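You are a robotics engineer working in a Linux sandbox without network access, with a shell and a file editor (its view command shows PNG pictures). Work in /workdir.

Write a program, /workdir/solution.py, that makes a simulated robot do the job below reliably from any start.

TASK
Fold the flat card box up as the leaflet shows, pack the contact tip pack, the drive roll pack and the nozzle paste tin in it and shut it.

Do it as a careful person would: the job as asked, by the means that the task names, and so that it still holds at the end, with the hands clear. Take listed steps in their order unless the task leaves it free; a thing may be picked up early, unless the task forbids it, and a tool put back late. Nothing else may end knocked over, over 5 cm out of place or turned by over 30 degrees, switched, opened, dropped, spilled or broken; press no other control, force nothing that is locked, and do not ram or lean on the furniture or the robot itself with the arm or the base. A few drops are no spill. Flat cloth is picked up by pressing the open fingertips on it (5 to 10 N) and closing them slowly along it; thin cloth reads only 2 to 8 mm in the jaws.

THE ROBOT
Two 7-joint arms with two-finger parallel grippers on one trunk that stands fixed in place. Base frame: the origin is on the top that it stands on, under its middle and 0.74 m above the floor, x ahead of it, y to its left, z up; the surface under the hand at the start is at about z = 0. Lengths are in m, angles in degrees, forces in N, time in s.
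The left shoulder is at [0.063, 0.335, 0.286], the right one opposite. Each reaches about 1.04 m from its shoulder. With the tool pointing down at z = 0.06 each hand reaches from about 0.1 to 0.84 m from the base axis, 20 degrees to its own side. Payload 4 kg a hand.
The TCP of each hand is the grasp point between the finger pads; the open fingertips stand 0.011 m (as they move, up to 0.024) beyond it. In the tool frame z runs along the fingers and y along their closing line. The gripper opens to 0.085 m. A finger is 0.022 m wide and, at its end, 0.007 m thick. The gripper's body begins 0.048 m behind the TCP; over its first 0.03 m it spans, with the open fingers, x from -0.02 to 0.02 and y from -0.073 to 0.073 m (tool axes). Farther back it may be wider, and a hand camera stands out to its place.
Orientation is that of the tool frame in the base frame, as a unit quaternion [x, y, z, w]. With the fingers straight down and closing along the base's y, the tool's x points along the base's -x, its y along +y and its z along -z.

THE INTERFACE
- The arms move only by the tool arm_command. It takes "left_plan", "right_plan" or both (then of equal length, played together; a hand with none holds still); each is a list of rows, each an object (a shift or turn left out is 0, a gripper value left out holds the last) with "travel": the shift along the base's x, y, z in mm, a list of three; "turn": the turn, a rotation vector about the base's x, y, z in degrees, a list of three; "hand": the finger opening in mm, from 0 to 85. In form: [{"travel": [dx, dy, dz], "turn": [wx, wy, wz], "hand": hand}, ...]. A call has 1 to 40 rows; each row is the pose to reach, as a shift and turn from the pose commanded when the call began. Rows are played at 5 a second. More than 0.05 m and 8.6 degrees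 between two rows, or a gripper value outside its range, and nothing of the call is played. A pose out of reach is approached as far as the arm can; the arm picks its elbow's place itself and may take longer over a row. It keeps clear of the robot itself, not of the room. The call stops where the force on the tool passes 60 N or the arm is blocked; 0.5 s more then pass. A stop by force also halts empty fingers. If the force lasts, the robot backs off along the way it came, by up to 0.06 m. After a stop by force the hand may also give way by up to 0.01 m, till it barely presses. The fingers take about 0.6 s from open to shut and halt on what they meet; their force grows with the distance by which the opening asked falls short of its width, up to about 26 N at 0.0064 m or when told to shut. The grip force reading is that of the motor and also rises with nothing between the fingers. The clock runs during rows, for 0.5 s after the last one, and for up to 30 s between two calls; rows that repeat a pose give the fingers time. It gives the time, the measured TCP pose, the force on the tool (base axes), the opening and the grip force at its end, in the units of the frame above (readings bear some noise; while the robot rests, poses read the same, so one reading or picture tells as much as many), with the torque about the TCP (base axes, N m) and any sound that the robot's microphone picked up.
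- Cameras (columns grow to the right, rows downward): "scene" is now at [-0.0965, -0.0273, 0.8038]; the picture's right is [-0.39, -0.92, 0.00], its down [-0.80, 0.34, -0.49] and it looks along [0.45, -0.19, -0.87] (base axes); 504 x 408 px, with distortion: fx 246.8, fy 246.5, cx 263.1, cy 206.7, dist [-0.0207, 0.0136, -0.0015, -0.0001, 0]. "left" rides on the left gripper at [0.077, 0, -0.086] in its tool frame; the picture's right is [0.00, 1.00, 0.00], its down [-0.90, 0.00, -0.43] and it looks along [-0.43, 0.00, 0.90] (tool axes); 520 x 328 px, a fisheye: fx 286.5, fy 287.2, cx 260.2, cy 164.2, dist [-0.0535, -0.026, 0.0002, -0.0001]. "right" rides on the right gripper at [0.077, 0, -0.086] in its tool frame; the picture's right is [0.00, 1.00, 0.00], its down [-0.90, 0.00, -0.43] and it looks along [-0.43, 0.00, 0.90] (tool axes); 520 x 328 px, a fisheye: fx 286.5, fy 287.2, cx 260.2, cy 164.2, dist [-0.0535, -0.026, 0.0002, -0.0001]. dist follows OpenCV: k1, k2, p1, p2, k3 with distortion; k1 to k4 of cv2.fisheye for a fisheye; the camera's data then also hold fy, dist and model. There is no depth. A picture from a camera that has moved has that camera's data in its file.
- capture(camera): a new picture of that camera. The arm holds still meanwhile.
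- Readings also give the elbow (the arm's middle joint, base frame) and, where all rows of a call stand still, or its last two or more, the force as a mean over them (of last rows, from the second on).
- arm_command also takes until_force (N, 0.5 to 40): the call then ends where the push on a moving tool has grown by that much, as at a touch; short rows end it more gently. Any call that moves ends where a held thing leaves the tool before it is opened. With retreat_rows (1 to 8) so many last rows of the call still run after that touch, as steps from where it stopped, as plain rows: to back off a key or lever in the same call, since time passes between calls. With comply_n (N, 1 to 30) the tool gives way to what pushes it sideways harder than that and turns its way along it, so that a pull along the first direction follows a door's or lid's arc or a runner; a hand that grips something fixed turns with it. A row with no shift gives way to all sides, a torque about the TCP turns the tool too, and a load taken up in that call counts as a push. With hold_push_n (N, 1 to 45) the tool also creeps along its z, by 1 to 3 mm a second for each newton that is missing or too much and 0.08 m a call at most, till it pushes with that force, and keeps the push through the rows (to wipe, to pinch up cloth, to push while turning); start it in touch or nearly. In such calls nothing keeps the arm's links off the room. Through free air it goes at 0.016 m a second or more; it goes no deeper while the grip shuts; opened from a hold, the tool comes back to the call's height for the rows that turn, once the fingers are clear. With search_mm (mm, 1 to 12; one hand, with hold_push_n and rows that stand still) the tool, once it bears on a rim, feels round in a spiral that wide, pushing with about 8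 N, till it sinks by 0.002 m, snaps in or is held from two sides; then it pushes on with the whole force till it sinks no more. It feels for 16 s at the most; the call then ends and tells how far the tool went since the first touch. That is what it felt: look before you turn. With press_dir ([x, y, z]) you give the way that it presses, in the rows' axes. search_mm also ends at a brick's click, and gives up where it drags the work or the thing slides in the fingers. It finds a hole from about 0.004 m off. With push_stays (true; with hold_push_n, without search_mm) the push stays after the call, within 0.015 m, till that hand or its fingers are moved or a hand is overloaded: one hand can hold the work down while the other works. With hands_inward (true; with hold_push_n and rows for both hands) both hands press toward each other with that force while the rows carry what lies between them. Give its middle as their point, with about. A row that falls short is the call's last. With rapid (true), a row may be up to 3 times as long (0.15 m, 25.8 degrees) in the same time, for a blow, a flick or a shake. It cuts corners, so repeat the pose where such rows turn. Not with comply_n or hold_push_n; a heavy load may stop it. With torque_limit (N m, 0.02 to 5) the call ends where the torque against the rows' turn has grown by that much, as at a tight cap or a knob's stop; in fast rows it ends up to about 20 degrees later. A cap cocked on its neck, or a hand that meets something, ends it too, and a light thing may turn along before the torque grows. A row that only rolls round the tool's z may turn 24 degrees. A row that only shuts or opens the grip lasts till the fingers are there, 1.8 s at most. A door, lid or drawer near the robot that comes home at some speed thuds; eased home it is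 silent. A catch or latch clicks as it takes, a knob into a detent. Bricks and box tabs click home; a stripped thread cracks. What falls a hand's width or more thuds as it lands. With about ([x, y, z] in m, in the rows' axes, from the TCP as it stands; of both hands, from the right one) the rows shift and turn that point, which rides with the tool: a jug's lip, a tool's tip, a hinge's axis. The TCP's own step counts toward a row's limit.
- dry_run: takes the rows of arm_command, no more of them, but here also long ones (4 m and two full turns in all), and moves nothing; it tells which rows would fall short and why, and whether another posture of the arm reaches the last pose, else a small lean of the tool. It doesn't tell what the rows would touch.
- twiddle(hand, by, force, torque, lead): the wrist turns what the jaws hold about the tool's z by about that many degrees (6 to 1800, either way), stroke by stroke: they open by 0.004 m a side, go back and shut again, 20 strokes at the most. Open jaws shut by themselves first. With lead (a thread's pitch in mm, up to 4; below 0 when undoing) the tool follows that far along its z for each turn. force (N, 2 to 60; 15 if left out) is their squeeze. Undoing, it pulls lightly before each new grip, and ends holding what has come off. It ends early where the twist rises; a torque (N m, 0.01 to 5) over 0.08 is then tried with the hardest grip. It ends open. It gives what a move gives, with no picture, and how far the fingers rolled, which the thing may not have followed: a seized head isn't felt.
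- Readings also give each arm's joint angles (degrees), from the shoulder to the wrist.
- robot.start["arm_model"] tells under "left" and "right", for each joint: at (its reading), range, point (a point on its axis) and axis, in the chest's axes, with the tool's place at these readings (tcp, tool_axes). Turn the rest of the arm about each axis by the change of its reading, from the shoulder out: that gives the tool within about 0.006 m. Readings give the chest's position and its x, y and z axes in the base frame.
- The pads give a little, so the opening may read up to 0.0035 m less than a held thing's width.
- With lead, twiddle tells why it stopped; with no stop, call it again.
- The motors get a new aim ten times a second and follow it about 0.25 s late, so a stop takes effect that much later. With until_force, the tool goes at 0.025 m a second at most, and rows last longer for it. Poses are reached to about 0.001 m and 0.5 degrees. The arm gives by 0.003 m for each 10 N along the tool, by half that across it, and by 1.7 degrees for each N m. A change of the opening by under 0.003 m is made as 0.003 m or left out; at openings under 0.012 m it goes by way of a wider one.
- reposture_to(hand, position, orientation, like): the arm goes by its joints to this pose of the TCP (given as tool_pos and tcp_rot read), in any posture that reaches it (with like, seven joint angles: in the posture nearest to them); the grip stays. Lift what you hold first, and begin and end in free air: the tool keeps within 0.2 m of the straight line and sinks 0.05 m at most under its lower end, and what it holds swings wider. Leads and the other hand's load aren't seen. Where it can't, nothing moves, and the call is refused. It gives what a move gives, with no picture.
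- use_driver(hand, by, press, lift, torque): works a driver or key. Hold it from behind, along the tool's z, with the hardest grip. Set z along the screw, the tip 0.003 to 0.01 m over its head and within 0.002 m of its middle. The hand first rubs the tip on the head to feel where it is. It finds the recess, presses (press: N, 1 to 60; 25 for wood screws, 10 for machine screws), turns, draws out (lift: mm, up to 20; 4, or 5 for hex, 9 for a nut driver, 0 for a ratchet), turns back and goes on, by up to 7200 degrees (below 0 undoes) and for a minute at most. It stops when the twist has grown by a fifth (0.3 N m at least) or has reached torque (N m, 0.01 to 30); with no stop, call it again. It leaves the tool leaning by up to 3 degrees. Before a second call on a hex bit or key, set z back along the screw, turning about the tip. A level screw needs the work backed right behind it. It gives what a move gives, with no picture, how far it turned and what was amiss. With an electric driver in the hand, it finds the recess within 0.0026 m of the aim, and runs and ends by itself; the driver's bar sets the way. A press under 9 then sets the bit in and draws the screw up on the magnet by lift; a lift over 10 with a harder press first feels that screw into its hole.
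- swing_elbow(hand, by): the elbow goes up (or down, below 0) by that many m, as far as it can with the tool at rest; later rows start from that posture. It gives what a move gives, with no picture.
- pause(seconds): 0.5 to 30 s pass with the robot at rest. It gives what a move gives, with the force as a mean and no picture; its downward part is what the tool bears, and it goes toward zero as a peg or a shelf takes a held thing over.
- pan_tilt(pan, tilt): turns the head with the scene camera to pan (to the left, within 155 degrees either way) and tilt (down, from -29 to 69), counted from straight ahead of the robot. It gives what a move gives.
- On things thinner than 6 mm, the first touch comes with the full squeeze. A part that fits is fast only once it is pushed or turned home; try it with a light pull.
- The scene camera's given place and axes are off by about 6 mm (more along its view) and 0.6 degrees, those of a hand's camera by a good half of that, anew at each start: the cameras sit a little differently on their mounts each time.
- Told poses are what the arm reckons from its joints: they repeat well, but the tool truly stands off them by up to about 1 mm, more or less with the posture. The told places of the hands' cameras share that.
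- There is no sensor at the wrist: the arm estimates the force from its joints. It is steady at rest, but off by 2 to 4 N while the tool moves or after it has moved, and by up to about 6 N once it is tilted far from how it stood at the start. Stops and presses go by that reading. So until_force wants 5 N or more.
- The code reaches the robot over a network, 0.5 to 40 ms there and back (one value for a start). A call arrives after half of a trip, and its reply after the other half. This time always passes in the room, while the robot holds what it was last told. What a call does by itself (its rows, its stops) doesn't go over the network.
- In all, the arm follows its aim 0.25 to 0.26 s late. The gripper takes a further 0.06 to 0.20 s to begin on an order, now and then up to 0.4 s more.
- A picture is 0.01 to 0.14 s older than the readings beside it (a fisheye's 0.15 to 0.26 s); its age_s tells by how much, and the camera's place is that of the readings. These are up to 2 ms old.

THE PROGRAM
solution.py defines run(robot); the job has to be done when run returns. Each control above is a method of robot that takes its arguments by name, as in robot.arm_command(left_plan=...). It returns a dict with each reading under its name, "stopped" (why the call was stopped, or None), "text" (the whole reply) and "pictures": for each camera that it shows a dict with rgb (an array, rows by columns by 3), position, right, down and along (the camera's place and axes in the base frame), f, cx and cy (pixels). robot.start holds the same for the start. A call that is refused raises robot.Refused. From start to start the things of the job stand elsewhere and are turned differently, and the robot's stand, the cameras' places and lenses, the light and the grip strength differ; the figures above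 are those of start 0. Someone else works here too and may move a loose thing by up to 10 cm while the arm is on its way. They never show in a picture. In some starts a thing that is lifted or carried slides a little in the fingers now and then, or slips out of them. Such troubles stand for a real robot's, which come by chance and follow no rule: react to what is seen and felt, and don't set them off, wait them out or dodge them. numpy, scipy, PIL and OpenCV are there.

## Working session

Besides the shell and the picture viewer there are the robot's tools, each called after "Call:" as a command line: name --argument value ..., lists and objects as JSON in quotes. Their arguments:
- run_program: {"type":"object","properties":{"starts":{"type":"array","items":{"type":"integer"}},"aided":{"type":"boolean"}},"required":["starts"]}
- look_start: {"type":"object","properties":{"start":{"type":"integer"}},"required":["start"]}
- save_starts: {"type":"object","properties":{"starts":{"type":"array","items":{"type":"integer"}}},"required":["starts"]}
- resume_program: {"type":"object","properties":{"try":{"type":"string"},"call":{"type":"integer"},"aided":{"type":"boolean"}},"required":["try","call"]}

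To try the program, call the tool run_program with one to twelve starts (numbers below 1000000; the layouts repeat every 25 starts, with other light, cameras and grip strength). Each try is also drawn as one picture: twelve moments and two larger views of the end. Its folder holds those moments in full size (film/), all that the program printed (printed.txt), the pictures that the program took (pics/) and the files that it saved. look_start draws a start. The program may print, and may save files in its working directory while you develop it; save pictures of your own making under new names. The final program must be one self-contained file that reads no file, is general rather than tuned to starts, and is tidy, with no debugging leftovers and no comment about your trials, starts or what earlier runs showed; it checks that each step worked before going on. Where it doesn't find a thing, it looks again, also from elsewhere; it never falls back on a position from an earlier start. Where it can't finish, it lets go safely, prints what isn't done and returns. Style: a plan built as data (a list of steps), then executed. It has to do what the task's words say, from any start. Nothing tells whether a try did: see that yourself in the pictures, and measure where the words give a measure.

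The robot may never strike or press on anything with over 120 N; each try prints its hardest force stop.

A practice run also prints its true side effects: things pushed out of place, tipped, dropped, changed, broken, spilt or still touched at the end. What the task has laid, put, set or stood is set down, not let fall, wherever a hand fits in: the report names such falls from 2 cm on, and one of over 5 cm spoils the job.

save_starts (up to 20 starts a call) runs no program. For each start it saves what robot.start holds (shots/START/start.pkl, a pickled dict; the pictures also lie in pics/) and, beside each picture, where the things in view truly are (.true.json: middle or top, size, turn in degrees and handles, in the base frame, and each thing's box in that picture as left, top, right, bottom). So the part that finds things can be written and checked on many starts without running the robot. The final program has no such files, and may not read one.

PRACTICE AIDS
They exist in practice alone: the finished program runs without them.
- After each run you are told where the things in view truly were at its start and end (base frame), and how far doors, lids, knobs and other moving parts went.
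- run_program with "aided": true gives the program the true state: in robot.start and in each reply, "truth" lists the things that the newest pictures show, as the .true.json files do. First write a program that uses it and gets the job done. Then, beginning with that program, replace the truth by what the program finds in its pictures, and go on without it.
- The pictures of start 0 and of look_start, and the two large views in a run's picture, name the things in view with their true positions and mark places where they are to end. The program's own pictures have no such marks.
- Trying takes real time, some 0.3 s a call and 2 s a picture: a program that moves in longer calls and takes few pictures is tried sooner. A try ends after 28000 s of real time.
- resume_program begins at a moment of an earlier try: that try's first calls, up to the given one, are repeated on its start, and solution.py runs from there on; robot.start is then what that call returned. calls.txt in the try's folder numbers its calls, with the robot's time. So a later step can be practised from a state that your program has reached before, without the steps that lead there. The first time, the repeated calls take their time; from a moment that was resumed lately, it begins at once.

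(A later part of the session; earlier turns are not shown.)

Call:
resume_program --try "runs/037_start12" --call 131 --aided true

```text
start 12: the program ran to its end; ended at 275 s after 16 calls; force stops 0; side effects: spares box is still touched; picture: runs/038_start12/film.png
truly, at the start (base frame, m): flat card box middle [0.281, -0.35, 0.002], turned 39.0 degrees; contact tip pack middle [0.43, -0.714, 0.009], turned -146.0 degrees; flat card box inside top [0.28, -0.348, 0.003], turned 39.0 degrees; drive roll pack middle [0.392, -0.583, 0.009], turned -179.0 degrees; nozzle paste tin middle [0.612, -0.626, 0.01], turned -98.0 degrees; leaflet middle [0.491, -0.063, 0.133], turned -47.0 degrees; flat card box inner wall middle [0.383, -0.476, 0.002], turned to -0.0 degrees (shut 90.0, open 0.0); flat card box wall top middle [0.365, -0.453, 0.002], turned to -0.0 degrees (shut 90.0, open 0.0); flat card box front wall middle [0.346, -0.43, 0.002], turned to -0.0 degrees (shut 90.0, open 0.0); flat card box right front ear middle [0.434, -0.358, 0.002], turned to -0.0 degrees (shut 90.0, open 0.0); flat card box left front ear middle [0.258, -0.5, 0.002], turned to -0.0 degrees (shut 90.0, open 0.0); flat card box right side middle [0.369, -0.278, 0.002], turned to -0.0 degrees (shut 90.0, open 0.0); flat card box left side middle [0.193, -0.421, 0.002], turned to -0.0 degrees (shut 90.0, open 0.0); flat card box right back ear middle [0.305, -0.199, 0.002], turned to 0.0 degrees (shut 90.0, open 0.0)
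truly, at the end (base frame, m): flat card box middle [0.33, -0.382, 0.001], turned 88.0 degrees; contact tip pack middle [0.43, -0.714, 0.009], turned -146.0 degrees; flat card box inside top [0.328, -0.382, 0.003], turned 88.0 degrees; drive roll pack middle [0.392, -0.583, 0.009], turned -179.0 degrees; nozzle paste tin middle [0.612, -0.626, 0.01], turned -98.0 degrees; flat card box wall top middle [0.403, -0.385, 0.055], turned to 80.2 degrees (shut 90.0, open 0.0); flat card box right back ear middle [0.261, -0.322, 0.028], turned to 93.5 degrees (shut 90.0, open 0.0); flat card box back wall middle [0.227, -0.378, 0.002], turned to 0.3 degrees (shut 90.0, open 0.0); flat card box left back ear middle [0.256, -0.436, 0.028], turned to 92.2 degrees (shut 90.0, open 0.0); flat card box inner wall middle [0.4, -0.385, 0.03], turned to 98.9 degrees (shut 90.0, open 0.0); flat card box front wall middle [0.407, -0.385, 0.028], turned to 89.6 degrees (shut 90.0, open 0.0); flat card box left front ear middle [0.401, -0.442, 0.028], turned to 89.6 degrees (shut 90.0, open 0.0); flat card box right side middle [0.333, -0.296, 0.028], turned to 90.2 degrees (shut 90.0, open 0.0); flat card box left side middle [0.327, -0.468, 0.028], turned to 90.2 degrees (shut 90.0, open 0.0); flat card box right front ear middle [0.405, -0.328, 0.028], turned to 89.6 degrees (shut 90.0, open 0.0); flat card box lid middle [0.129, -0.375, 0.002], turned to -0.3 degrees (shut 90.0, open 0.0)
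truly, parts that move: flat card box inner wall turns from 90 (shut) to 0 (open) degrees: -0 at the start, -0 to 108.5 on the way, 98.9 at the end; flat card box wall top turns from 90 (shut) to 0 (open) degrees: -0 at the start, -0 to 97.6 on the way, 80.2 at the end; flat card box front wall turns from 90 (shut) to 0 (open) degrees: -0 at the start, -0.1 to 90.2 on the way, 89.6 at the end; flat card box right front ear turns from 90 (shut) to 0 (open) degrees: -0 at the start, -74.6 to 172.1 on the way, 89.6 at the end; flat card box left front ear turns from 90 (shut) to 0 (open) degrees: -0 at the start, -75.8 to 172 on the way, 89.6 at the end; flat card box right side turns from 90 (shut) to 0 (open) degrees: -0 at the start, -0 to 159.8 on the way, 90.2 at the end; flat card box left side turns from 90 (shut) to 0 (open) degrees: -0 at the start, -0 to 160.2 on the way, 90.2 at the end; flat card box right back ear turns from 90 (shut) to 0 (open) degrees: 0 at the start, -74.5 to 172.1 on the way, 93.5 at the end
/workdir/runs/038_start12
  look  Lbear=92 Lfear=94 Lside=85 MOVED [-20.1 -53.3] 8 tilt 0 Rbear=94 Rfear=93 Rside=85 front=85 inner=19 top=71
(np.float64(2.6677135335170634), np.float64(0.6572857410025016))
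 r t=264.9 tip=[-14.8 -57.   37.2] err=[-0.4 -0.7 -0.6] F=[-0.2 -2.2  2.3] w=50.8
  look  Lside=89 Rside=89 front=90 inner=18 top=90
 r t=265.8 tip=[-14.3 -59.   28.3] err=[ 0.3  0.1 -0.4] F=[-0.2 -0.3  4.8] w=40.7
  look  Lside=90 Rside=90 front=90 inner=34 top=98
 r t=266.8 tip=[-14.6 -64.   20.9] err=[ 0.3 -0.   0. ] F=[-0.5 -0.9  4.2] w=36.3
  look  Lside=90 Rside=90 front=90 inner=51 top=98
 r t=267.8 tip=[-15.1 -68.9  20.5] err=[-0.   0.6 -0.1] F=[1.2 1.  4. ] w=22.9
  look  Lside=90 Rside=90 front=89 inner=79 top=85
 r t=269.0 tip=[-15.  -71.3  21.5] err=[ 0.1  1.8 -0. ] F=[-0.1  3.2  4.2] w=13.7
  look  Lside=90 Rside=90 front=89 inner=101 top=72
 r t=270.2 tip=[-15.  -72.6  21.3] err=[ 0.1  0.5 -0.2] F=[0.7 1.2 3.8] w=10.5
  look  Lside=90 Rside=90 front=90 inner=108 top=70
 r t=271.2 tip=[-15.  -73.5  20.1] err=[ 0.1 -0.4  3.6] F=[ 2.   3.2 12.5] w=9.7
  look  Lside=90 Rside=90 front=90 inner=100 top=80
   ! heard: click, click
 r t=274.6 tip=[-15.1 -73.1  86. ] err=[-0.2 -0.  -0.8] F=[-0.2 -1.1 -0.4] w=30.0
  look  Lside=90 Rside=90 front=90 inner=99 top=80
```

```bash
cd /workdir; ls; wc -l src/*.py dev/*.py; ls contact.txt; ls runs | tail -5
```

```text
dev
pics
runs
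shots
solution.py
src
start0
  106 src/a_geometry.py
  104 src/b_arm.py
  119 src/c_world.py
  199 src/d_plan.py
  122 src/e_rig.py
  141 src/g_ops.py
   79 dev/base.py
   27 dev/cam.py
   39 dev/debug.py
   10 dev/e.py
   16 dev/fitk.py
   13 dev/full.py
   29 dev/kin.py
   12 dev/kin0.py
   67 dev/lib0.py
   40 dev/mock.py
   36 dev/ops.py
  113 dev/proto.py
    8 dev/sheet.py
 1280 total
034_start12
035_start12
036_start12
037_start12
038_start12ls: cannot access 'contact.txt': No such file or directory
```

```bash
cd /workdir; cat src/a_geometry.py src/b_arm.py src/c_world.py
```

```text
"""Fold a flat mailer box, pack three spares in it and shut it.

Lengths are in mm and angles in degrees. A pose is a 4x4 matrix; that of a hand has its origin
at the tip of the shut fingers. The box frame lies under the middle of the box's floor, with y
toward the lid.
"""
import re
from dataclasses import dataclass, field, replace
from itertools import product

import cv2
import numpy as np
from scipy import ndimage
from scipy.optimize import least_squares
from scipy.spatial.transform import Rotation

X, Y, Z = np.eye(3)
HANDS = ("left", "right")
OTHER = {"left": "right", "right": "left"}


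class Trouble(Exception):
    """A step did not go as it should."""


# ---------------------------------------------------------------- geometry

def vec(*values):
    return np.array(values, float)


def unit(v):
    return v / np.linalg.norm(v, axis=-1, keepdims=True)


def cos_sin(angle):
    return np.cos(np.radians(angle)), np.sin(np.radians(angle))


def turn(axis, angle):
    return Rotation.from_rotvec(unit(axis) * np.radians(angle)).as_matrix()


def pose(place, axes=np.eye(3)):
    result = np.eye(4)
    result[:3, :3], result[:3, 3] = axes, place
    return result


def flat_pose(x, y, yaw):
    return pose([x, y, 0], turn(Z, yaw))


def yaw_of(frame):
    return np.degrees(np.arctan2(frame[1, 0], frame[0, 0]))


def wrap(angle):
    return (angle + 180) % 360 - 180


def apply(frame, points):
    return points @ frame[:3, :3].T + frame[:3, 3]


def unapply(frame, points):
    return (points - frame[:3, 3]) @ frame[:3, :3]


def about(point, axis, angle):
    rotation = turn(axis, angle)
    return pose(point - rotation @ point, rotation)


def shifted(frame, shift):
    return pose(shift) @ frame


def upright(camera_side, toward=X, lean=0):
    """Axes of a hand that points down, with its wrist leaning `toward` a level direction."""
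    return turn(np.cross(Z, toward), lean) @ np.column_stack([camera_side, np.cross(-Z, camera_side), -Z])


def between(first, last, share):
    spin = Rotation.from_matrix(last[:3, :3] @ first[:3, :3].T).as_rotvec()
    return pose(first[:3, 3] + share * (last[:3, 3] - first[:3, 3]),
                Rotation.from_rotvec(share * spin).as_matrix() @ first[:3, :3])


def apart(first, last):
    """Distance and angle between two poses."""
    cosine = (np.trace(last[:3, :3] @ first[:3, :3].T) - 1) / 2
    return np.linalg.norm(last[:3, 3] - first[:3, 3]), np.degrees(np.arccos(np.clip(cosine, -1, 1)))


def block_distance(points, frame, half):
    beyond = np.abs(unapply(frame, points)) - half
    return np.linalg.norm(np.maximum(beyond, 0), axis=-1) + np.minimum(beyond.max(-1), 0)


def rod_distance(points, start, end, radius):
    along = end - start
    share = np.clip((points - start) @ along / (along @ along), 0, 1)
    return np.linalg.norm(points - start - share[..., None] * along, axis=-1) - radius


# ---------------------------------------------------------------- the arms

SHOULDER = {"left": vec(60, 330, 285.8), "right": vec(60, -330, 285.8)}
JOINT_SIGN = {"left": vec(-1, 1, 1, 1, 1, 1, 1), "right": vec(1, 1, -1, 1, -1, 1, -1)}
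JOINT_LOW = vec(-175, -126, -175, 2, -175, -117, -175)
JOINT_HIGH = vec(175, 126, 175, 145, 175, 117, 175)
UPPER_ARM, FOREARM, WRIST_TO_TIP, TCP_TO_TIP = 420.8, 314.3, 333.5, 24.0
SWIVELS = vec(0, -15, 15, -30, 30, -50, 50)
ARM_RADIUS = 50

# Balls that cover the hand: x, y, distance behind the tip, radius, share of the opening added to y.
HAND_BALLS = np.array(
    [(0, side * y, back, radius, side * share) for side in (-1, 1) for y, back, radius, share in
     ((3.5, 10, 10, .5), (4, 29, 12, .5), (12, 52, 18, .5), (40, 84, 24, .13), (32, 108, 26, .15))]
    + [(0, 0, 85, 24, 0), (0, 0, 135, 41, 0), (-38, 0, 127, 24, 0), (78, 0, 124, 25, 0), (57, -24, 178, 30, 0),
       (57, 24, 178, 30, 0), (0, 0, 185, 47, 0), (0, 0, 235, 48, 0), (0, 0, 285, 50, 0), (0, 0, 333, 54, 0)])
BALL_RADII = np.r_[HAND_BALLS[:, 3], np.full(9, ARM_RADIUS)]


def tip_retreat(opening):
    """How far the fingertips draw back along the hand as they open."""
    return 57.15 * (0.9947 - np.sqrt(1 - (opening / 114.3 - 0.103) ** 2))


def spin_matrix(angle, i, j):
    result = np.zeros(np.shape(angle) + (3, 3))
    result[..., 3 - i - j, 3 - i - j] = 1
    result[..., i, i] = result[..., j, j] = np.cos(angle)
    result[..., j, i] = np.sin(angle)
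    result[..., i, j] = -np.sin(angle)
    return result


def swing(first, second):
    """Rotation about z by one angle and then about y by another, in radians."""
    return spin_matrix(first, 0, 1) @ spin_matrix(second, 2, 0)


def forward(hand, joints):
    """Hand poses and elbows for joint angles."""
    q = np.moveaxis(np.radians(joints * JOINT_SIGN[hand]), -1, 0)
    upper = swing(q[0], q[1])
    fore = upper @ swing(q[2], q[3])
    tool = fore @ swing(q[4], q[5]) @ spin_matrix(q[6], 0, 1) * vec(-1, -1, 1)
    elbow = SHOULDER[hand] + UPPER_ARM * upper[..., 2]
    poses = np.zeros(tool.shape[:-2] + (4, 4))
    poses[..., :3, :3], poses[..., 3, 3] = tool, 1
    poses[..., :3, 3] = elbow + FOREARM * fore[..., 2] + WRIST_TO_TIP * tool[..., 2]
    return poses, elbow


def inverse(hand, poses, swivels=SWIVELS):
    """Joint angles [..., swivel, wrist flip, 7], elbows [..., swivel, 3] and the reach to spare."""
    reach = poses[..., None, :3, 3] - WRIST_TO_TIP * poses[..., None, :3, 2] - SHOULDER[hand]
    length = np.linalg.norm(reach, axis=-1, keepdims=True)
    line, span = reach / length, np.clip(length, 120, UPPER_ARM + FOREARM - 0.5)
    along = (UPPER_ARM ** 2 - FOREARM ** 2 + span ** 2) / (2 * span)
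    up = unit(Z - line * line[..., 2:])
    cosine, sine = cos_sin(swivels[:, None])
    upper = along * line + np.sqrt(UPPER_ARM ** 2 - along ** 2) * (cosine * up + sine * np.cross(line, up))
    ahead = np.where((upper[..., :2] * line[..., :2]).sum(-1) < 0, -1, 1)
    q1 = np.arctan2(ahead * upper[..., 1], ahead * upper[..., 0])
    q2 = ahead * np.arccos(np.clip(upper[..., 2] / UPPER_ARM, -1, 1))
    frame = swing(q1, q2)
    fore = np.einsum("...ji,...j->...i", frame, unit(span * line - upper))
    q3, q4 = np.arctan2(fore[..., 1], fore[..., 0]), np.arccos(np.clip(fore[..., 2], -1, 1))
    rest = np.swapaxes(frame @ swing(q3, q4), -1, -2) @ (poses[..., None, :3, :3] * vec(-1, -1, 1))
    joints = [np.stack([q1, q2, q3, q4, np.arctan2(flip * rest[..., 1, 2], flip * rest[..., 0, 2]),
                        flip * np.arccos(np.clip(rest[..., 2, 2], -1, 1)),
                        np.arctan2(flip * rest[..., 2, 1], -flip * rest[..., 2, 0])], -1) for flip in (1, -1)]
    return (np.degrees(np.stack(joints, -2)) * JOINT_SIGN[hand], SHOULDER[hand] + upper,
            UPPER_ARM + FOREARM - length[..., 0, 0])


def nearest_posture(hand, target, joints):
    options = inverse(hand, target, np.arange(-120, 121, 2.))[0].reshape(-1, 7)
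    return options[np.argmin(((options - joints) ** 2).sum(-1))]


def hand_balls(poses, opening):
    local = np.stack(np.broadcast_arrays(
        HAND_BALLS[:, 0], HAND_BALLS[:, 1] + HAND_BALLS[:, 4] * np.asarray(opening)[..., None], -HAND_BALLS[:, 2]), -1)
    return local @ np.swapaxes(poses[..., :3, :3], -1, -2) + poses[..., None, :3, 3]


def arm_balls(hand, poses, elbow):
    wrist = poses[..., :3, 3] - WRIST_TO_TIP * poses[..., :3, 2]
    return np.stack([elbow + share * (wrist - elbow) for share in (.8, .6, .4, .2, 0)]
                    + [elbow + share * (SHOULDER[hand] - elbow) for share in (.17, .34, .5, .67)], -2)


def body_balls(hand, joints, opening):
    poses, elbow = forward(hand, joints)
    return np.concatenate([hand_balls(poses, opening), arm_balls(hand, poses, elbow)], -2)


def body_gap(first, second):
    """Clearance between each of some bodies [n, balls, 3] and each of some others [m, balls, 3]."""
    a, b = first.reshape(-1, 3), second.reshape(-1, 3)
    gaps = np.sqrt(np.maximum((a * a).sum(1)[:, None] + (b * b).sum(1) - 2 * a @ b.T, 0))
    gaps = gaps.reshape(first.shape[:2] + second.shape[:2]) - BALL_RADII
    return (gaps.min(3) - BALL_RADII[:, None]).min(1)


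# ---------------------------------------------------------------- the box and the room

CARD = 3.0
SIDE_X, EAR_Y, WALL_Y, WALL_HEIGHT, WALL_TOP = 86.5, 73.3, 76.6, 53.0, 7.0
LID_Y, FLAP_Y, WING_X, TUCK = 129.6, 273.0, 82.0, 45.0
INNER_EDGE = -188.0


@dataclass
class Panel:
    parent: str
    hinge: np.ndarray    # a point of the crease, in the flat blank
    out: np.ndarray      # from the crease toward the free edge
    outline: np.ndarray


def blank_panels():
    def panel(parent, hinge, out, outline):
        return Panel(parent, vec(*hinge, CARD / 2), out, np.array([(*point, CARD / 2) for point in outline], float))

    def both_halves(half):
        return half + [(-x, y) for x, y in reversed(half)]

    top, inner, edge = -WALL_Y - WALL_HEIGHT, -WALL_Y - WALL_HEIGHT - WALL_TOP, SIDE_X + WALL_HEIGHT
    panels = {
        "floor": panel(None, (0, 0), X, both_halves([(SIDE_X, -WALL_Y), (SIDE_X, WALL_Y)])),
        "front": panel("floor", (0, -WALL_Y), -Y, both_halves([(88, top), (88, -WALL_Y)])),
        "top": panel("front", (0, top), -Y, both_halves([(82, inner), (82, top)])),
        "inner": panel("top", (0, inner), -Y, both_halves([(82, INNER_EDGE), (82, inner)])),
        "back": panel("floor", (0, WALL_Y), Y, both_halves([(88, WALL_Y), (88, LID_Y)])),
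        "lid": panel("back", (0, LID_Y), Y, both_halves([(WING_X, LID_Y), (WING_X, FLAP_Y)])),
        "flap": panel("lid", (0, FLAP_Y), Y, both_halves([(78, FLAP_Y), (67, FLAP_Y + TUCK)]))}
    for sx in (1, -1):
        panels["side", sx] = panel("floor", (sx * SIDE_X, 0), sx * X, [
            (sx * SIDE_X, -EAR_Y), (sx * edge, -EAR_Y), (sx * edge, EAR_Y), (sx * SIDE_X, EAR_Y)])
        for sy in (1, -1):
            panels["ear", sx, sy] = panel(("side", sx), (sx * SIDE_X, sy * EAR_Y), sy * Y, [
                (sx * x, sy * y) for x, y in ((89.5, EAR_Y), (139, EAR_Y), (139, 114), (131, 132), (89.5, 132))])
        curve = [(WING_X + TUCK * sine, 185 - 52 * cosine) for cosine, sine in zip(*cos_sin(np.arange(0, 91, 15)))]
        panels["wing", sx] = panel("lid", (sx * WING_X, 200), sx * X, [
            (sx * x, y) for x, y in curve + [(WING_X + TUCK, 245), (WING_X, 268)]])
    return panels


PANELS = blank_panels()


def panel_frames(angles):
    """For each panel, what takes a point of the flat blank to its place in the box frame."""
    frames = {None: np.eye(4)}
    for name, panel in PANELS.items():
        frames[name] = frames[panel.parent] @ about(panel.hinge, np.cross(panel.out, Z), angles.get(name, 0))
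    return frames


def panel_blocks(angles):
    frames, blocks = panel_frames(angles), []
    for name, panel in PANELS.items():
        low, high = panel.outline.min(0), panel.outline.max(0)
        blocks.append((frames[name] @ pose((low + high) / 2), (high - low + CARD * Z) / 2))
    return blocks


def card_points(angles, spacing=14):
    """Points along the outlines of all panels, in the box frame."""
    frames, points = panel_frames(angles), []
    for name, panel in PANELS.items():
        for a, b in zip(panel.outline, np.roll(panel.outline, -1, 0)):
            points.append(apply(frames[name], np.linspace(a, b, int(np.linalg.norm(b - a) / spacing) + 1, endpoint=False)))
    return np.vstack(points)


LEAFLET_FACE = np.array([(-210, -96.5, 0), (210, -96.5, 0), (210, 56, 265), (-210, 56, 265)], float)
LEAFLET_PLANES = np.array([(1, 0, 0, 210), (-1, 0, 0, 210), (0, 0, 1, 266), (0, -1, 0, 96.5), (0, 1, 0, 96.5),
                           (0, -0.867, 0.499, 84), (0, 0.989, 0.151, 97)])
TRUNK_RODS = [(vec(0, 0, -50), vec(0, 0, 40), 56), (vec(-15, 0, 100), vec(-170, 0, 780), 37),
              (vec(-170, 0, 800), vec(-97, 0, 800), 90)] + [(top * vec(1, 1, 0), top, 52) for top in SHOULDER.values()]
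TRUNK_PLATE = (pose([-25, 0, 85]), vec(120, 32, 16))


@dataclass
class Scene:
    """What is known of the things on the table."""
    box: np.ndarray = None
    angles: dict = field(default_factory=dict)
    leaflet: np.ndarray = None
    items: dict = field(default_factory=dict)
    table: np.ndarray = None    # edges as rows of outward normal and offset

    def inset(self, points):
        """How far inside the table's edges the points are."""
        return (self.table[:, 2] - points[..., :2] @ self.table[:, :2].T).min(-1)

    def distance(self, points, card=False):
        """From the points to the trunk, the leaflet and the loose items. Flat card slides under the trunk."""
        gaps = [rod_distance(points, *rod) for rod in TRUNK_RODS] + [block_distance(points, *TRUNK_PLATE)]
        if card:
            gaps = [np.where(points[..., 2] < CARD, 99, np.min(gaps, 0))]
        if self.leaflet is not None:
            gaps.append((unapply(self.leaflet, points) @ LEAFLET_PLANES[:, :3].T - LEAFLET_PLANES[:, 3]).max(-1))
        gaps += [block_distance(points, frame, ITEMS[name].size * vec(.5, .5, 1)) for name, frame in self.items.items()]
        return np.min(gaps, 0)

    def box_distance(self, points):
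        local = unapply(self.box, points)
        return np.min([block_distance(local, *block) for block in panel_blocks(self.angles)], 0)


@dataclass
class Item:
    size: np.ndarray
    round: bool = False


ITEMS = {"contact tip pack": Item(vec(62, 42, 18)),
         "drive roll pack": Item(vec(75, 40, 18)),
         "nozzle paste tin": Item(vec(50, 50, 19), True)}
```

```bash
cd /workdir; cat src/d_plan.py src/e_rig.py
```

```text
# ---------------------------------------------------------------- choosing postures and routes

@dataclass
class Way:
    """One way for a hand to do something: the poses that it passes, in the frame of the thing."""
    poses: np.ndarray
    opening: float = 0
    cost: float = 0
    detail: dict = field(default_factory=dict)
    hand: str = None
    joints: np.ndarray = None
    merit: float = -9


def rate(hand, ways, frame, scene):
    """Those of the ways that the hand can take, best first, each with its posture and merit."""
    poses = frame @ np.array([way.poses for way in ways])
    opening = np.array([way.opening for way in ways], float)[:, None]
    span = np.linalg.norm(poses[..., :3, 3] - WRIST_TO_TIP * poses[..., :3, 2] - SHOULDER[hand], axis=-1)
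    kept = np.flatnonzero((span.min(1) > 255) & (span.max(1) < 722))
    if not len(kept):
        return []
    room = (scene.distance(hand_balls(poses[kept], opening[kept])) - HAND_BALLS[:, 3]).min((1, 2))
    kept, room = kept[room > 6], room[room > 6]
    if not len(kept):
        return []
    joints, elbow, spare = inverse(hand, poses[kept])
    for k in range(1, joints.shape[1]):
        flipped = np.abs(joints[:, k, :, 0, 4] - joints[:, k - 1, :, 0, 4]) > 90
        joints[:, k] = np.where(flipped[..., None, None], joints[:, k, :, ::-1], joints[:, k])
    margin = (np.minimum(joints - JOINT_LOW, JOINT_HIGH - joints) * vec(1, 1, 1, 3, 1, 1, 1)).min((1, 4))
    jump = np.abs(np.diff(joints[..., :5], axis=1, prepend=joints[:, :1, ..., :5])).max((1, 4))
    jump = np.maximum(jump, np.abs(np.diff(joints[..., 6], axis=1, prepend=joints[:, :1, ..., 6])).max(1) - 90)
    arm_room = (scene.distance(arm_balls(hand, poses[kept][:, :, None], elbow)) - ARM_RADIUS).min((1, 3))
    slack = np.minimum(np.minimum(margin / 25, (75 - jump) / 30), arm_room[..., None] / 40)
    slack = np.minimum(slack, np.minimum(np.minimum(room / 22, spare.min(1) / 45), 1)[:, None, None])
    twist = np.abs(joints[..., 4]).max(1)
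    merit = np.where(slack > 0.28, slack - np.abs(SWIVELS)[:, None] / 250 - twist / 900, -9).reshape(len(kept), -1)
    joints = joints.reshape(joints.shape[:2] + (-1, 7))
    rated = [replace(ways[index], hand=hand, joints=joints[k, :, merit[k].argmax()], merit=merit[k].max() - ways[index].cost)
             for k, index in enumerate(kept) if merit[k].max() > -9]
    return sorted(rated, key=lambda way: -way.merit)


def best_single(ways, frame, scene):
    rated = [way for hand in HANDS for way in rate(hand, ways, frame, scene)[:1]]
    return max(rated, key=lambda way: way.merit, default=None)


def best_pair(works, holds, frame, scene):
    """The best working way and holding way that leave room for each other, and their merit."""
    best = (None, None, -9)
    for hand in HANDS:
        workers = rate(hand, works, frame, scene)[:16]
        holders = rate(OTHER[hand], holds, frame, scene) if workers else []
        if not holders:
            continue
        held = body_balls(OTHER[hand], np.array([way.joints[-1] for way in holders]), 0)
        hold_merit = np.array([way.merit for way in holders])
        for work in workers:
            if work.merit <= best[2]:
                break
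            gap = body_gap(body_balls(hand, work.joints, work.opening), held).min(0)
            merit = np.minimum(np.minimum(work.merit, hold_merit + 0.1), gap / 30) + 0.05 * (hold_merit - 1)
            merit[gap < 9] = -9
            if merit.max() > best[2]:
                best = (work, holders[merit.argmax()], merit.max())
    return best


@dataclass
class Job:
    """A piece of work on the box: its ways, the holds that go with it and the shapes that the box takes."""
    works: list
    holds: list
    states: list

    def __post_init__(self):
        self.card = np.unique(np.vstack([card_points(angles, 20) for angles in self.states]).round(1), axis=0)

    def choose(self, box, scene):
        if scene.distance(apply(box, self.card), card=True).min() < 5:
            return None, None, -9
        if self.holds:
            return best_pair(self.works, self.holds, box, scene)
        work = best_single(self.works, box, scene)
        return work, None, work.merit if work else -9


GOOD, FAIR = 0.45, 0.1
FOOTING = np.array([(-55, -50, 0), (55, -50, 0), (-55, 50, 0), (55, 50, 0), (0, 100, 0)], float)


def placed(frames, points):
    return points @ np.swapaxes(frames[:, :3, :3], 1, 2) + frames[:, None, :3, 3]


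def find_slide(goal, grips, scene):
    """The best way to slide the box straight to the goal by one of the grips, if there is one."""
    distance, angle = apart(scene.box, goal)
    frames = np.array([between(scene.box, goal, share) for share in np.linspace(0, 1, int(distance / 15 + angle / 4) + 2)])
    room = scene.distance(placed(frames, card_points(scene.angles)), card=True).min(1)
    inset = scene.inset(placed(frames, FOOTING)).min(1)
    if room.min() < min(room[0] - 1, 8) or inset.min() < min(inset[0] - 1, 10):
        return None
    keys = [between(scene.box, goal, share) for share in np.linspace(0, 1, int(angle / 30) + 3)]
    ways = [replace(grip, poses=np.array([keys[0] @ grip.poses[0]] + [key @ grip.poses[1] for key in keys]
                                         + [keys[-1] @ grip.poses[0]]), detail={**grip.detail, "grip": grip.poses[1]})
            for grip in grips]
    return best_single(ways, np.eye(4), scene)


def find_station(jobs, grips, scene, budget=260):
    """A place within one slide where the first of the jobs, and as many of the next as may be, can be done."""
    steps = np.array(list(product(np.arange(-300, 301, 25), np.arange(-300, 301, 25), np.arange(-60, 61, 10))), float)
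    effort = np.hypot(steps[:, 0], steps[:, 1]) + 2.5 * np.abs(steps[:, 2])
    frames = np.array([pose(scene.box[:3, 3] + vec(x, y, 0), turn(Z, yaw) @ scene.box[:3, :3]) for x, y, yaw in steps[np.argsort(effort)]])
    frames = frames[scene.inset(placed(frames, FOOTING)).min(1) > 15]
    for points in (jobs[0].card[::9], jobs[0].card):
        frames = frames[scene.distance(placed(frames, points), card=True).min(1) > 12]
    best, best_worth, tried = None, 0, 0
    for frame in frames[np.unique(np.linspace(0, 1, budget) ** 1.5 * (len(frames) - 1)).astype(int)] if len(frames) else []:
        worth = 0
        for job in jobs:
            merit = job.choose(frame, scene)[2]
            if merit < (GOOD if worth else FAIR):
                break
            worth += min(merit + 0.3, 1)
        slide = find_slide(frame, grips, scene) if worth > best_worth + 0.05 else None
        if slide and slide.merit > FAIR:
            best, best_worth = (frame, slide), worth
            if worth > 0.9 * len(jobs):
                break
    return best


class Router:
    """Finds joint-space routes for one arm through free air."""

    def __init__(self, hand, scene, opening, other_body):
        self.hand, self.scene, self.opening, self.other_body = hand, scene, opening, other_body

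    def room(self, joints):
        balls = body_balls(self.hand, joints, self.opening)
        gaps = np.minimum(self.scene.distance(balls), balls[..., 2])
        if self.scene.box is not None:
            gaps = np.minimum(gaps, self.scene.box_distance(balls))
        return np.minimum((gaps - BALL_RADII).min(-1), body_gap(balls, self.other_body[None])[:, 0])

    def clear(self, route):
        """Whether the route has ample room, or at least as much as its ends while it is near them."""
        samples = np.vstack([np.linspace(a, b, int(np.abs(b - a).max() / 2.5) + 2) for a, b in zip(route, route[1:])])
        room = self.room(samples)
        wanted = np.min([least + 0.8 * np.abs(samples - end).max(-1) for end, least in self.ends], 0)
        return bool((room >= np.minimum(wanted, 30)).all())

    def lifted(self, joints, rng):
        target = forward(self.hand, joints)[0]
        shift = rng.normal(0, 1, 3) * vec(50, 50, 0) + rng.uniform(30, 330) * Z
        target = shifted(target, shift) @ pose(np.zeros(3), turn(rng.normal(size=3), rng.uniform(0, 25)))
        return nearest_posture(self.hand, target, joints)

    def route(self, start, goal):
        self.ends = list(zip((start, goal), self.room(np.array([start, goal])) - 3))
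        if body_gap(body_balls(self.hand, goal[None], self.opening), self.other_body[None]).min() < 5:
            return None
        if self.clear([start, goal]):
            return [start, goal]
        rng = np.random.default_rng(0)
        trees = ([[start]], [[goal]])
        found = []
        for attempt in range(500):
            mine, theirs = trees[attempt % 2], trees[1 - attempt % 2]
            branch = mine[rng.integers(len(mine)) if attempt > 60 else 0]
            blend = rng.uniform(0, 0.7) * (rng.random() < 0.6)
            via = self.lifted(branch[-1] + blend * (theirs[0][0] - branch[-1]), rng)
            if (via < JOINT_LOW + 6).any() or (via > JOINT_HIGH - 6).any() or not self.clear([branch[-1], via]):
                continue
            mine.append(branch + [via])
            for rest in sorted(theirs, key=lambda other: np.abs(other[-1] - via).max())[:3] + theirs[:1]:
                if self.clear([via, rest[-1]]):
                    found.append((mine[-1] + rest[::-1])[::1 - 2 * (attempt % 2)])
            if found and attempt > 24:
                return min(found, key=lambda route: np.linalg.norm(np.diff(route, axis=0), axis=1).sum())
        return None

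    def strides(self, route):
        """The route in strides so short that the tool keeps near the straight line of each."""
        stops = []
        for a, b in zip(route, route[1:]):
            tips = forward(self.hand, np.linspace(a, b, 9))[0][:, :3, 3]
            bow = rod_distance(tips, tips[0], tips[-1] + 1e-3, 0).max()
            if bow > 90 or tips[:, 2].min() < tips[[0, -1], 2].min() - 25 or np.abs(b - a).max() > 120:
                stops += self.strides([a, (a + b) / 2, b])
            else:
                stops.append(b)
        return stops


# ---------------------------------------------------------------- driving the robot

class Rig:
    """The robot in this program's units, with the poses last commanded."""

    def __init__(self, robot):
        self.robot, self.reading = robot, robot.start
        self.aim = {hand: self.measured(hand) for hand in HANDS}
        self.home = {hand: self.posture(hand) for hand in HANDS}

    def measured(self, hand):
        axes = Rotation.from_quat(self.reading[hand + "_tcp_rot"]).as_matrix()
        return pose(1000 * np.array(self.reading[hand + "_tool_pos"]) + TCP_TO_TIP * axes[:, 2], axes)

    def force(self, hand):
        return np.array(self.reading[hand + "_contact_force"])

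    def opening(self, hand):
        return 1000 * self.reading[hand + "_gripper_width"]

    def posture(self, hand):
        return nearest_posture(hand, self.aim[hand], np.array(self.reading[hand + "_joint angles"]))

    def body(self, hand):
        return body_balls(hand, self.posture(hand), self.opening(hand))

    def take(self, reply, hands, may_stop=False):
        self.reading = reply
        log_reply(self, reply)
        if reply["stopped"] or "out of reach" in reply["text"]:
            self.aim.update({hand: self.measured(hand) for hand in hands})
            if not may_stop:
                raise Trouble(f"the arm stopped: {reply['stopped'] or 'out of reach'}")

    def rows(self, hand, waypoints, step):
        """Poses and openings, one for each row; a waypoint is a pose or a pose with an opening."""
        rows, last = [], self.aim[hand]
        for waypoint in waypoints:
            target, opening = waypoint if isinstance(waypoint, tuple) else (waypoint, None)
            distance, angle = apart(last, target)
            count = max(1, int(np.ceil(max(distance / step, angle / 8) - 1e-6)))
            rows += [(between(last, target, (k + 1) / count), opening) for k in range(count)]
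            last = target
        return rows

    def play(self, plans, step=30, carrying=False, **options):
        """Moves the hands together, each through its waypoints."""
        rows = {hand: self.rows(hand, waypoints, step) for hand, waypoints in plans.items()}
        first, count = 0, max(map(len, rows.values()))
        while first < count:
            arguments = {}
            for hand, all_rows in rows.items():
                begin, plan = self.aim[hand], []
                for k in range(first, min(first + 40, count)):
                    target, opening = all_rows[min(k, len(all_rows) - 1)]
                    spin = Rotation.from_matrix(target[:3, :3] @ begin[:3, :3].T).as_rotvec()
                    plan.append({"travel": ((target - begin) @ vec(0, 0, -TCP_TO_TIP, 1))[:3].tolist(),
                                 "turn": np.degrees(spin).tolist()})
                    if opening is not None:
                        plan[-1]["hand"] = float(opening)
                arguments[hand + "_plan"], self.aim[hand] = plan, target
            reply = self.robot.arm_command(**arguments, **options)
            let_go = re.search(r"row (\d+).*held thing left", reply["stopped"] or "")
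            self.take(reply, plans, "until_force" in options or (let_go and not carrying))
            if let_go:
                remaining = {hand: all_rows[min(first + int(let_go[1]) - 1, len(all_rows) - 1):] for hand, all_rows in rows.items()}
                return self.play(remaining, step + 1, **options)
            if reply["stopped"]:
                return
            first += 40

    def move(self, hand, *waypoints, **options):
        self.play({hand: waypoints}, **options)

    def nudge(self, hand, shift, **options):
        self.move(hand, shifted(self.aim[hand], shift), **options)

    def grip(self, hand, opening):
        self.move(hand, (self.aim[hand], opening))

    def wait(self, seconds):
        self.take(self.robot.pause(seconds=seconds), ())

    def bear(self, hand, direction, force):
        """Pushes on along the direction till the hand bears on something with that force."""
        for _ in range(5):
            felt = -self.force(hand) @ direction
            lag = (self.aim[hand] - self.measured(hand))[:3, 3] @ direction
            if felt > force - 2:
                return lag
            self.nudge(hand, direction * min((force - felt) / np.clip(felt / max(lag, .5), 1.2, 3.5), 7), step=4)
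        raise Trouble("the hand found nothing to bear on")

    def insist(self, hand):
        """Makes up for how far the arm gives under its load."""
        target = self.aim[hand][:3, 3]
        for _ in range(3):
            missing = target - self.measured(hand)[:3, 3]
            if np.linalg.norm(missing) < 1 or np.linalg.norm(self.force(hand)) > 24:
                break
            self.nudge(hand, missing)

    def travel(self, hand, goal, scene):
        """Takes the arm to the posture through free air; False if there is no route."""
        router = Router(hand, scene, self.opening(hand), self.body(OTHER[hand]))
        start = self.posture(hand)
        if np.abs(goal - start).max() < 0.5:
            return True
        route = router.route(start, goal)
        if route is None:
            return False
        for joints in router.strides(route):
            target = forward(hand, joints)[0]
            reply = self.robot.reposture_to(
                hand=hand, position=(apply(target, -TCP_TO_TIP * Z) / 1000).tolist(),
                orientation=Rotation.from_matrix(target[:3, :3]).as_quat().tolist(), like=joints.tolist())
            self.aim[hand] = target
            self.take(reply, [hand])
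            log_stride(self, hand, joints)
        return True
```

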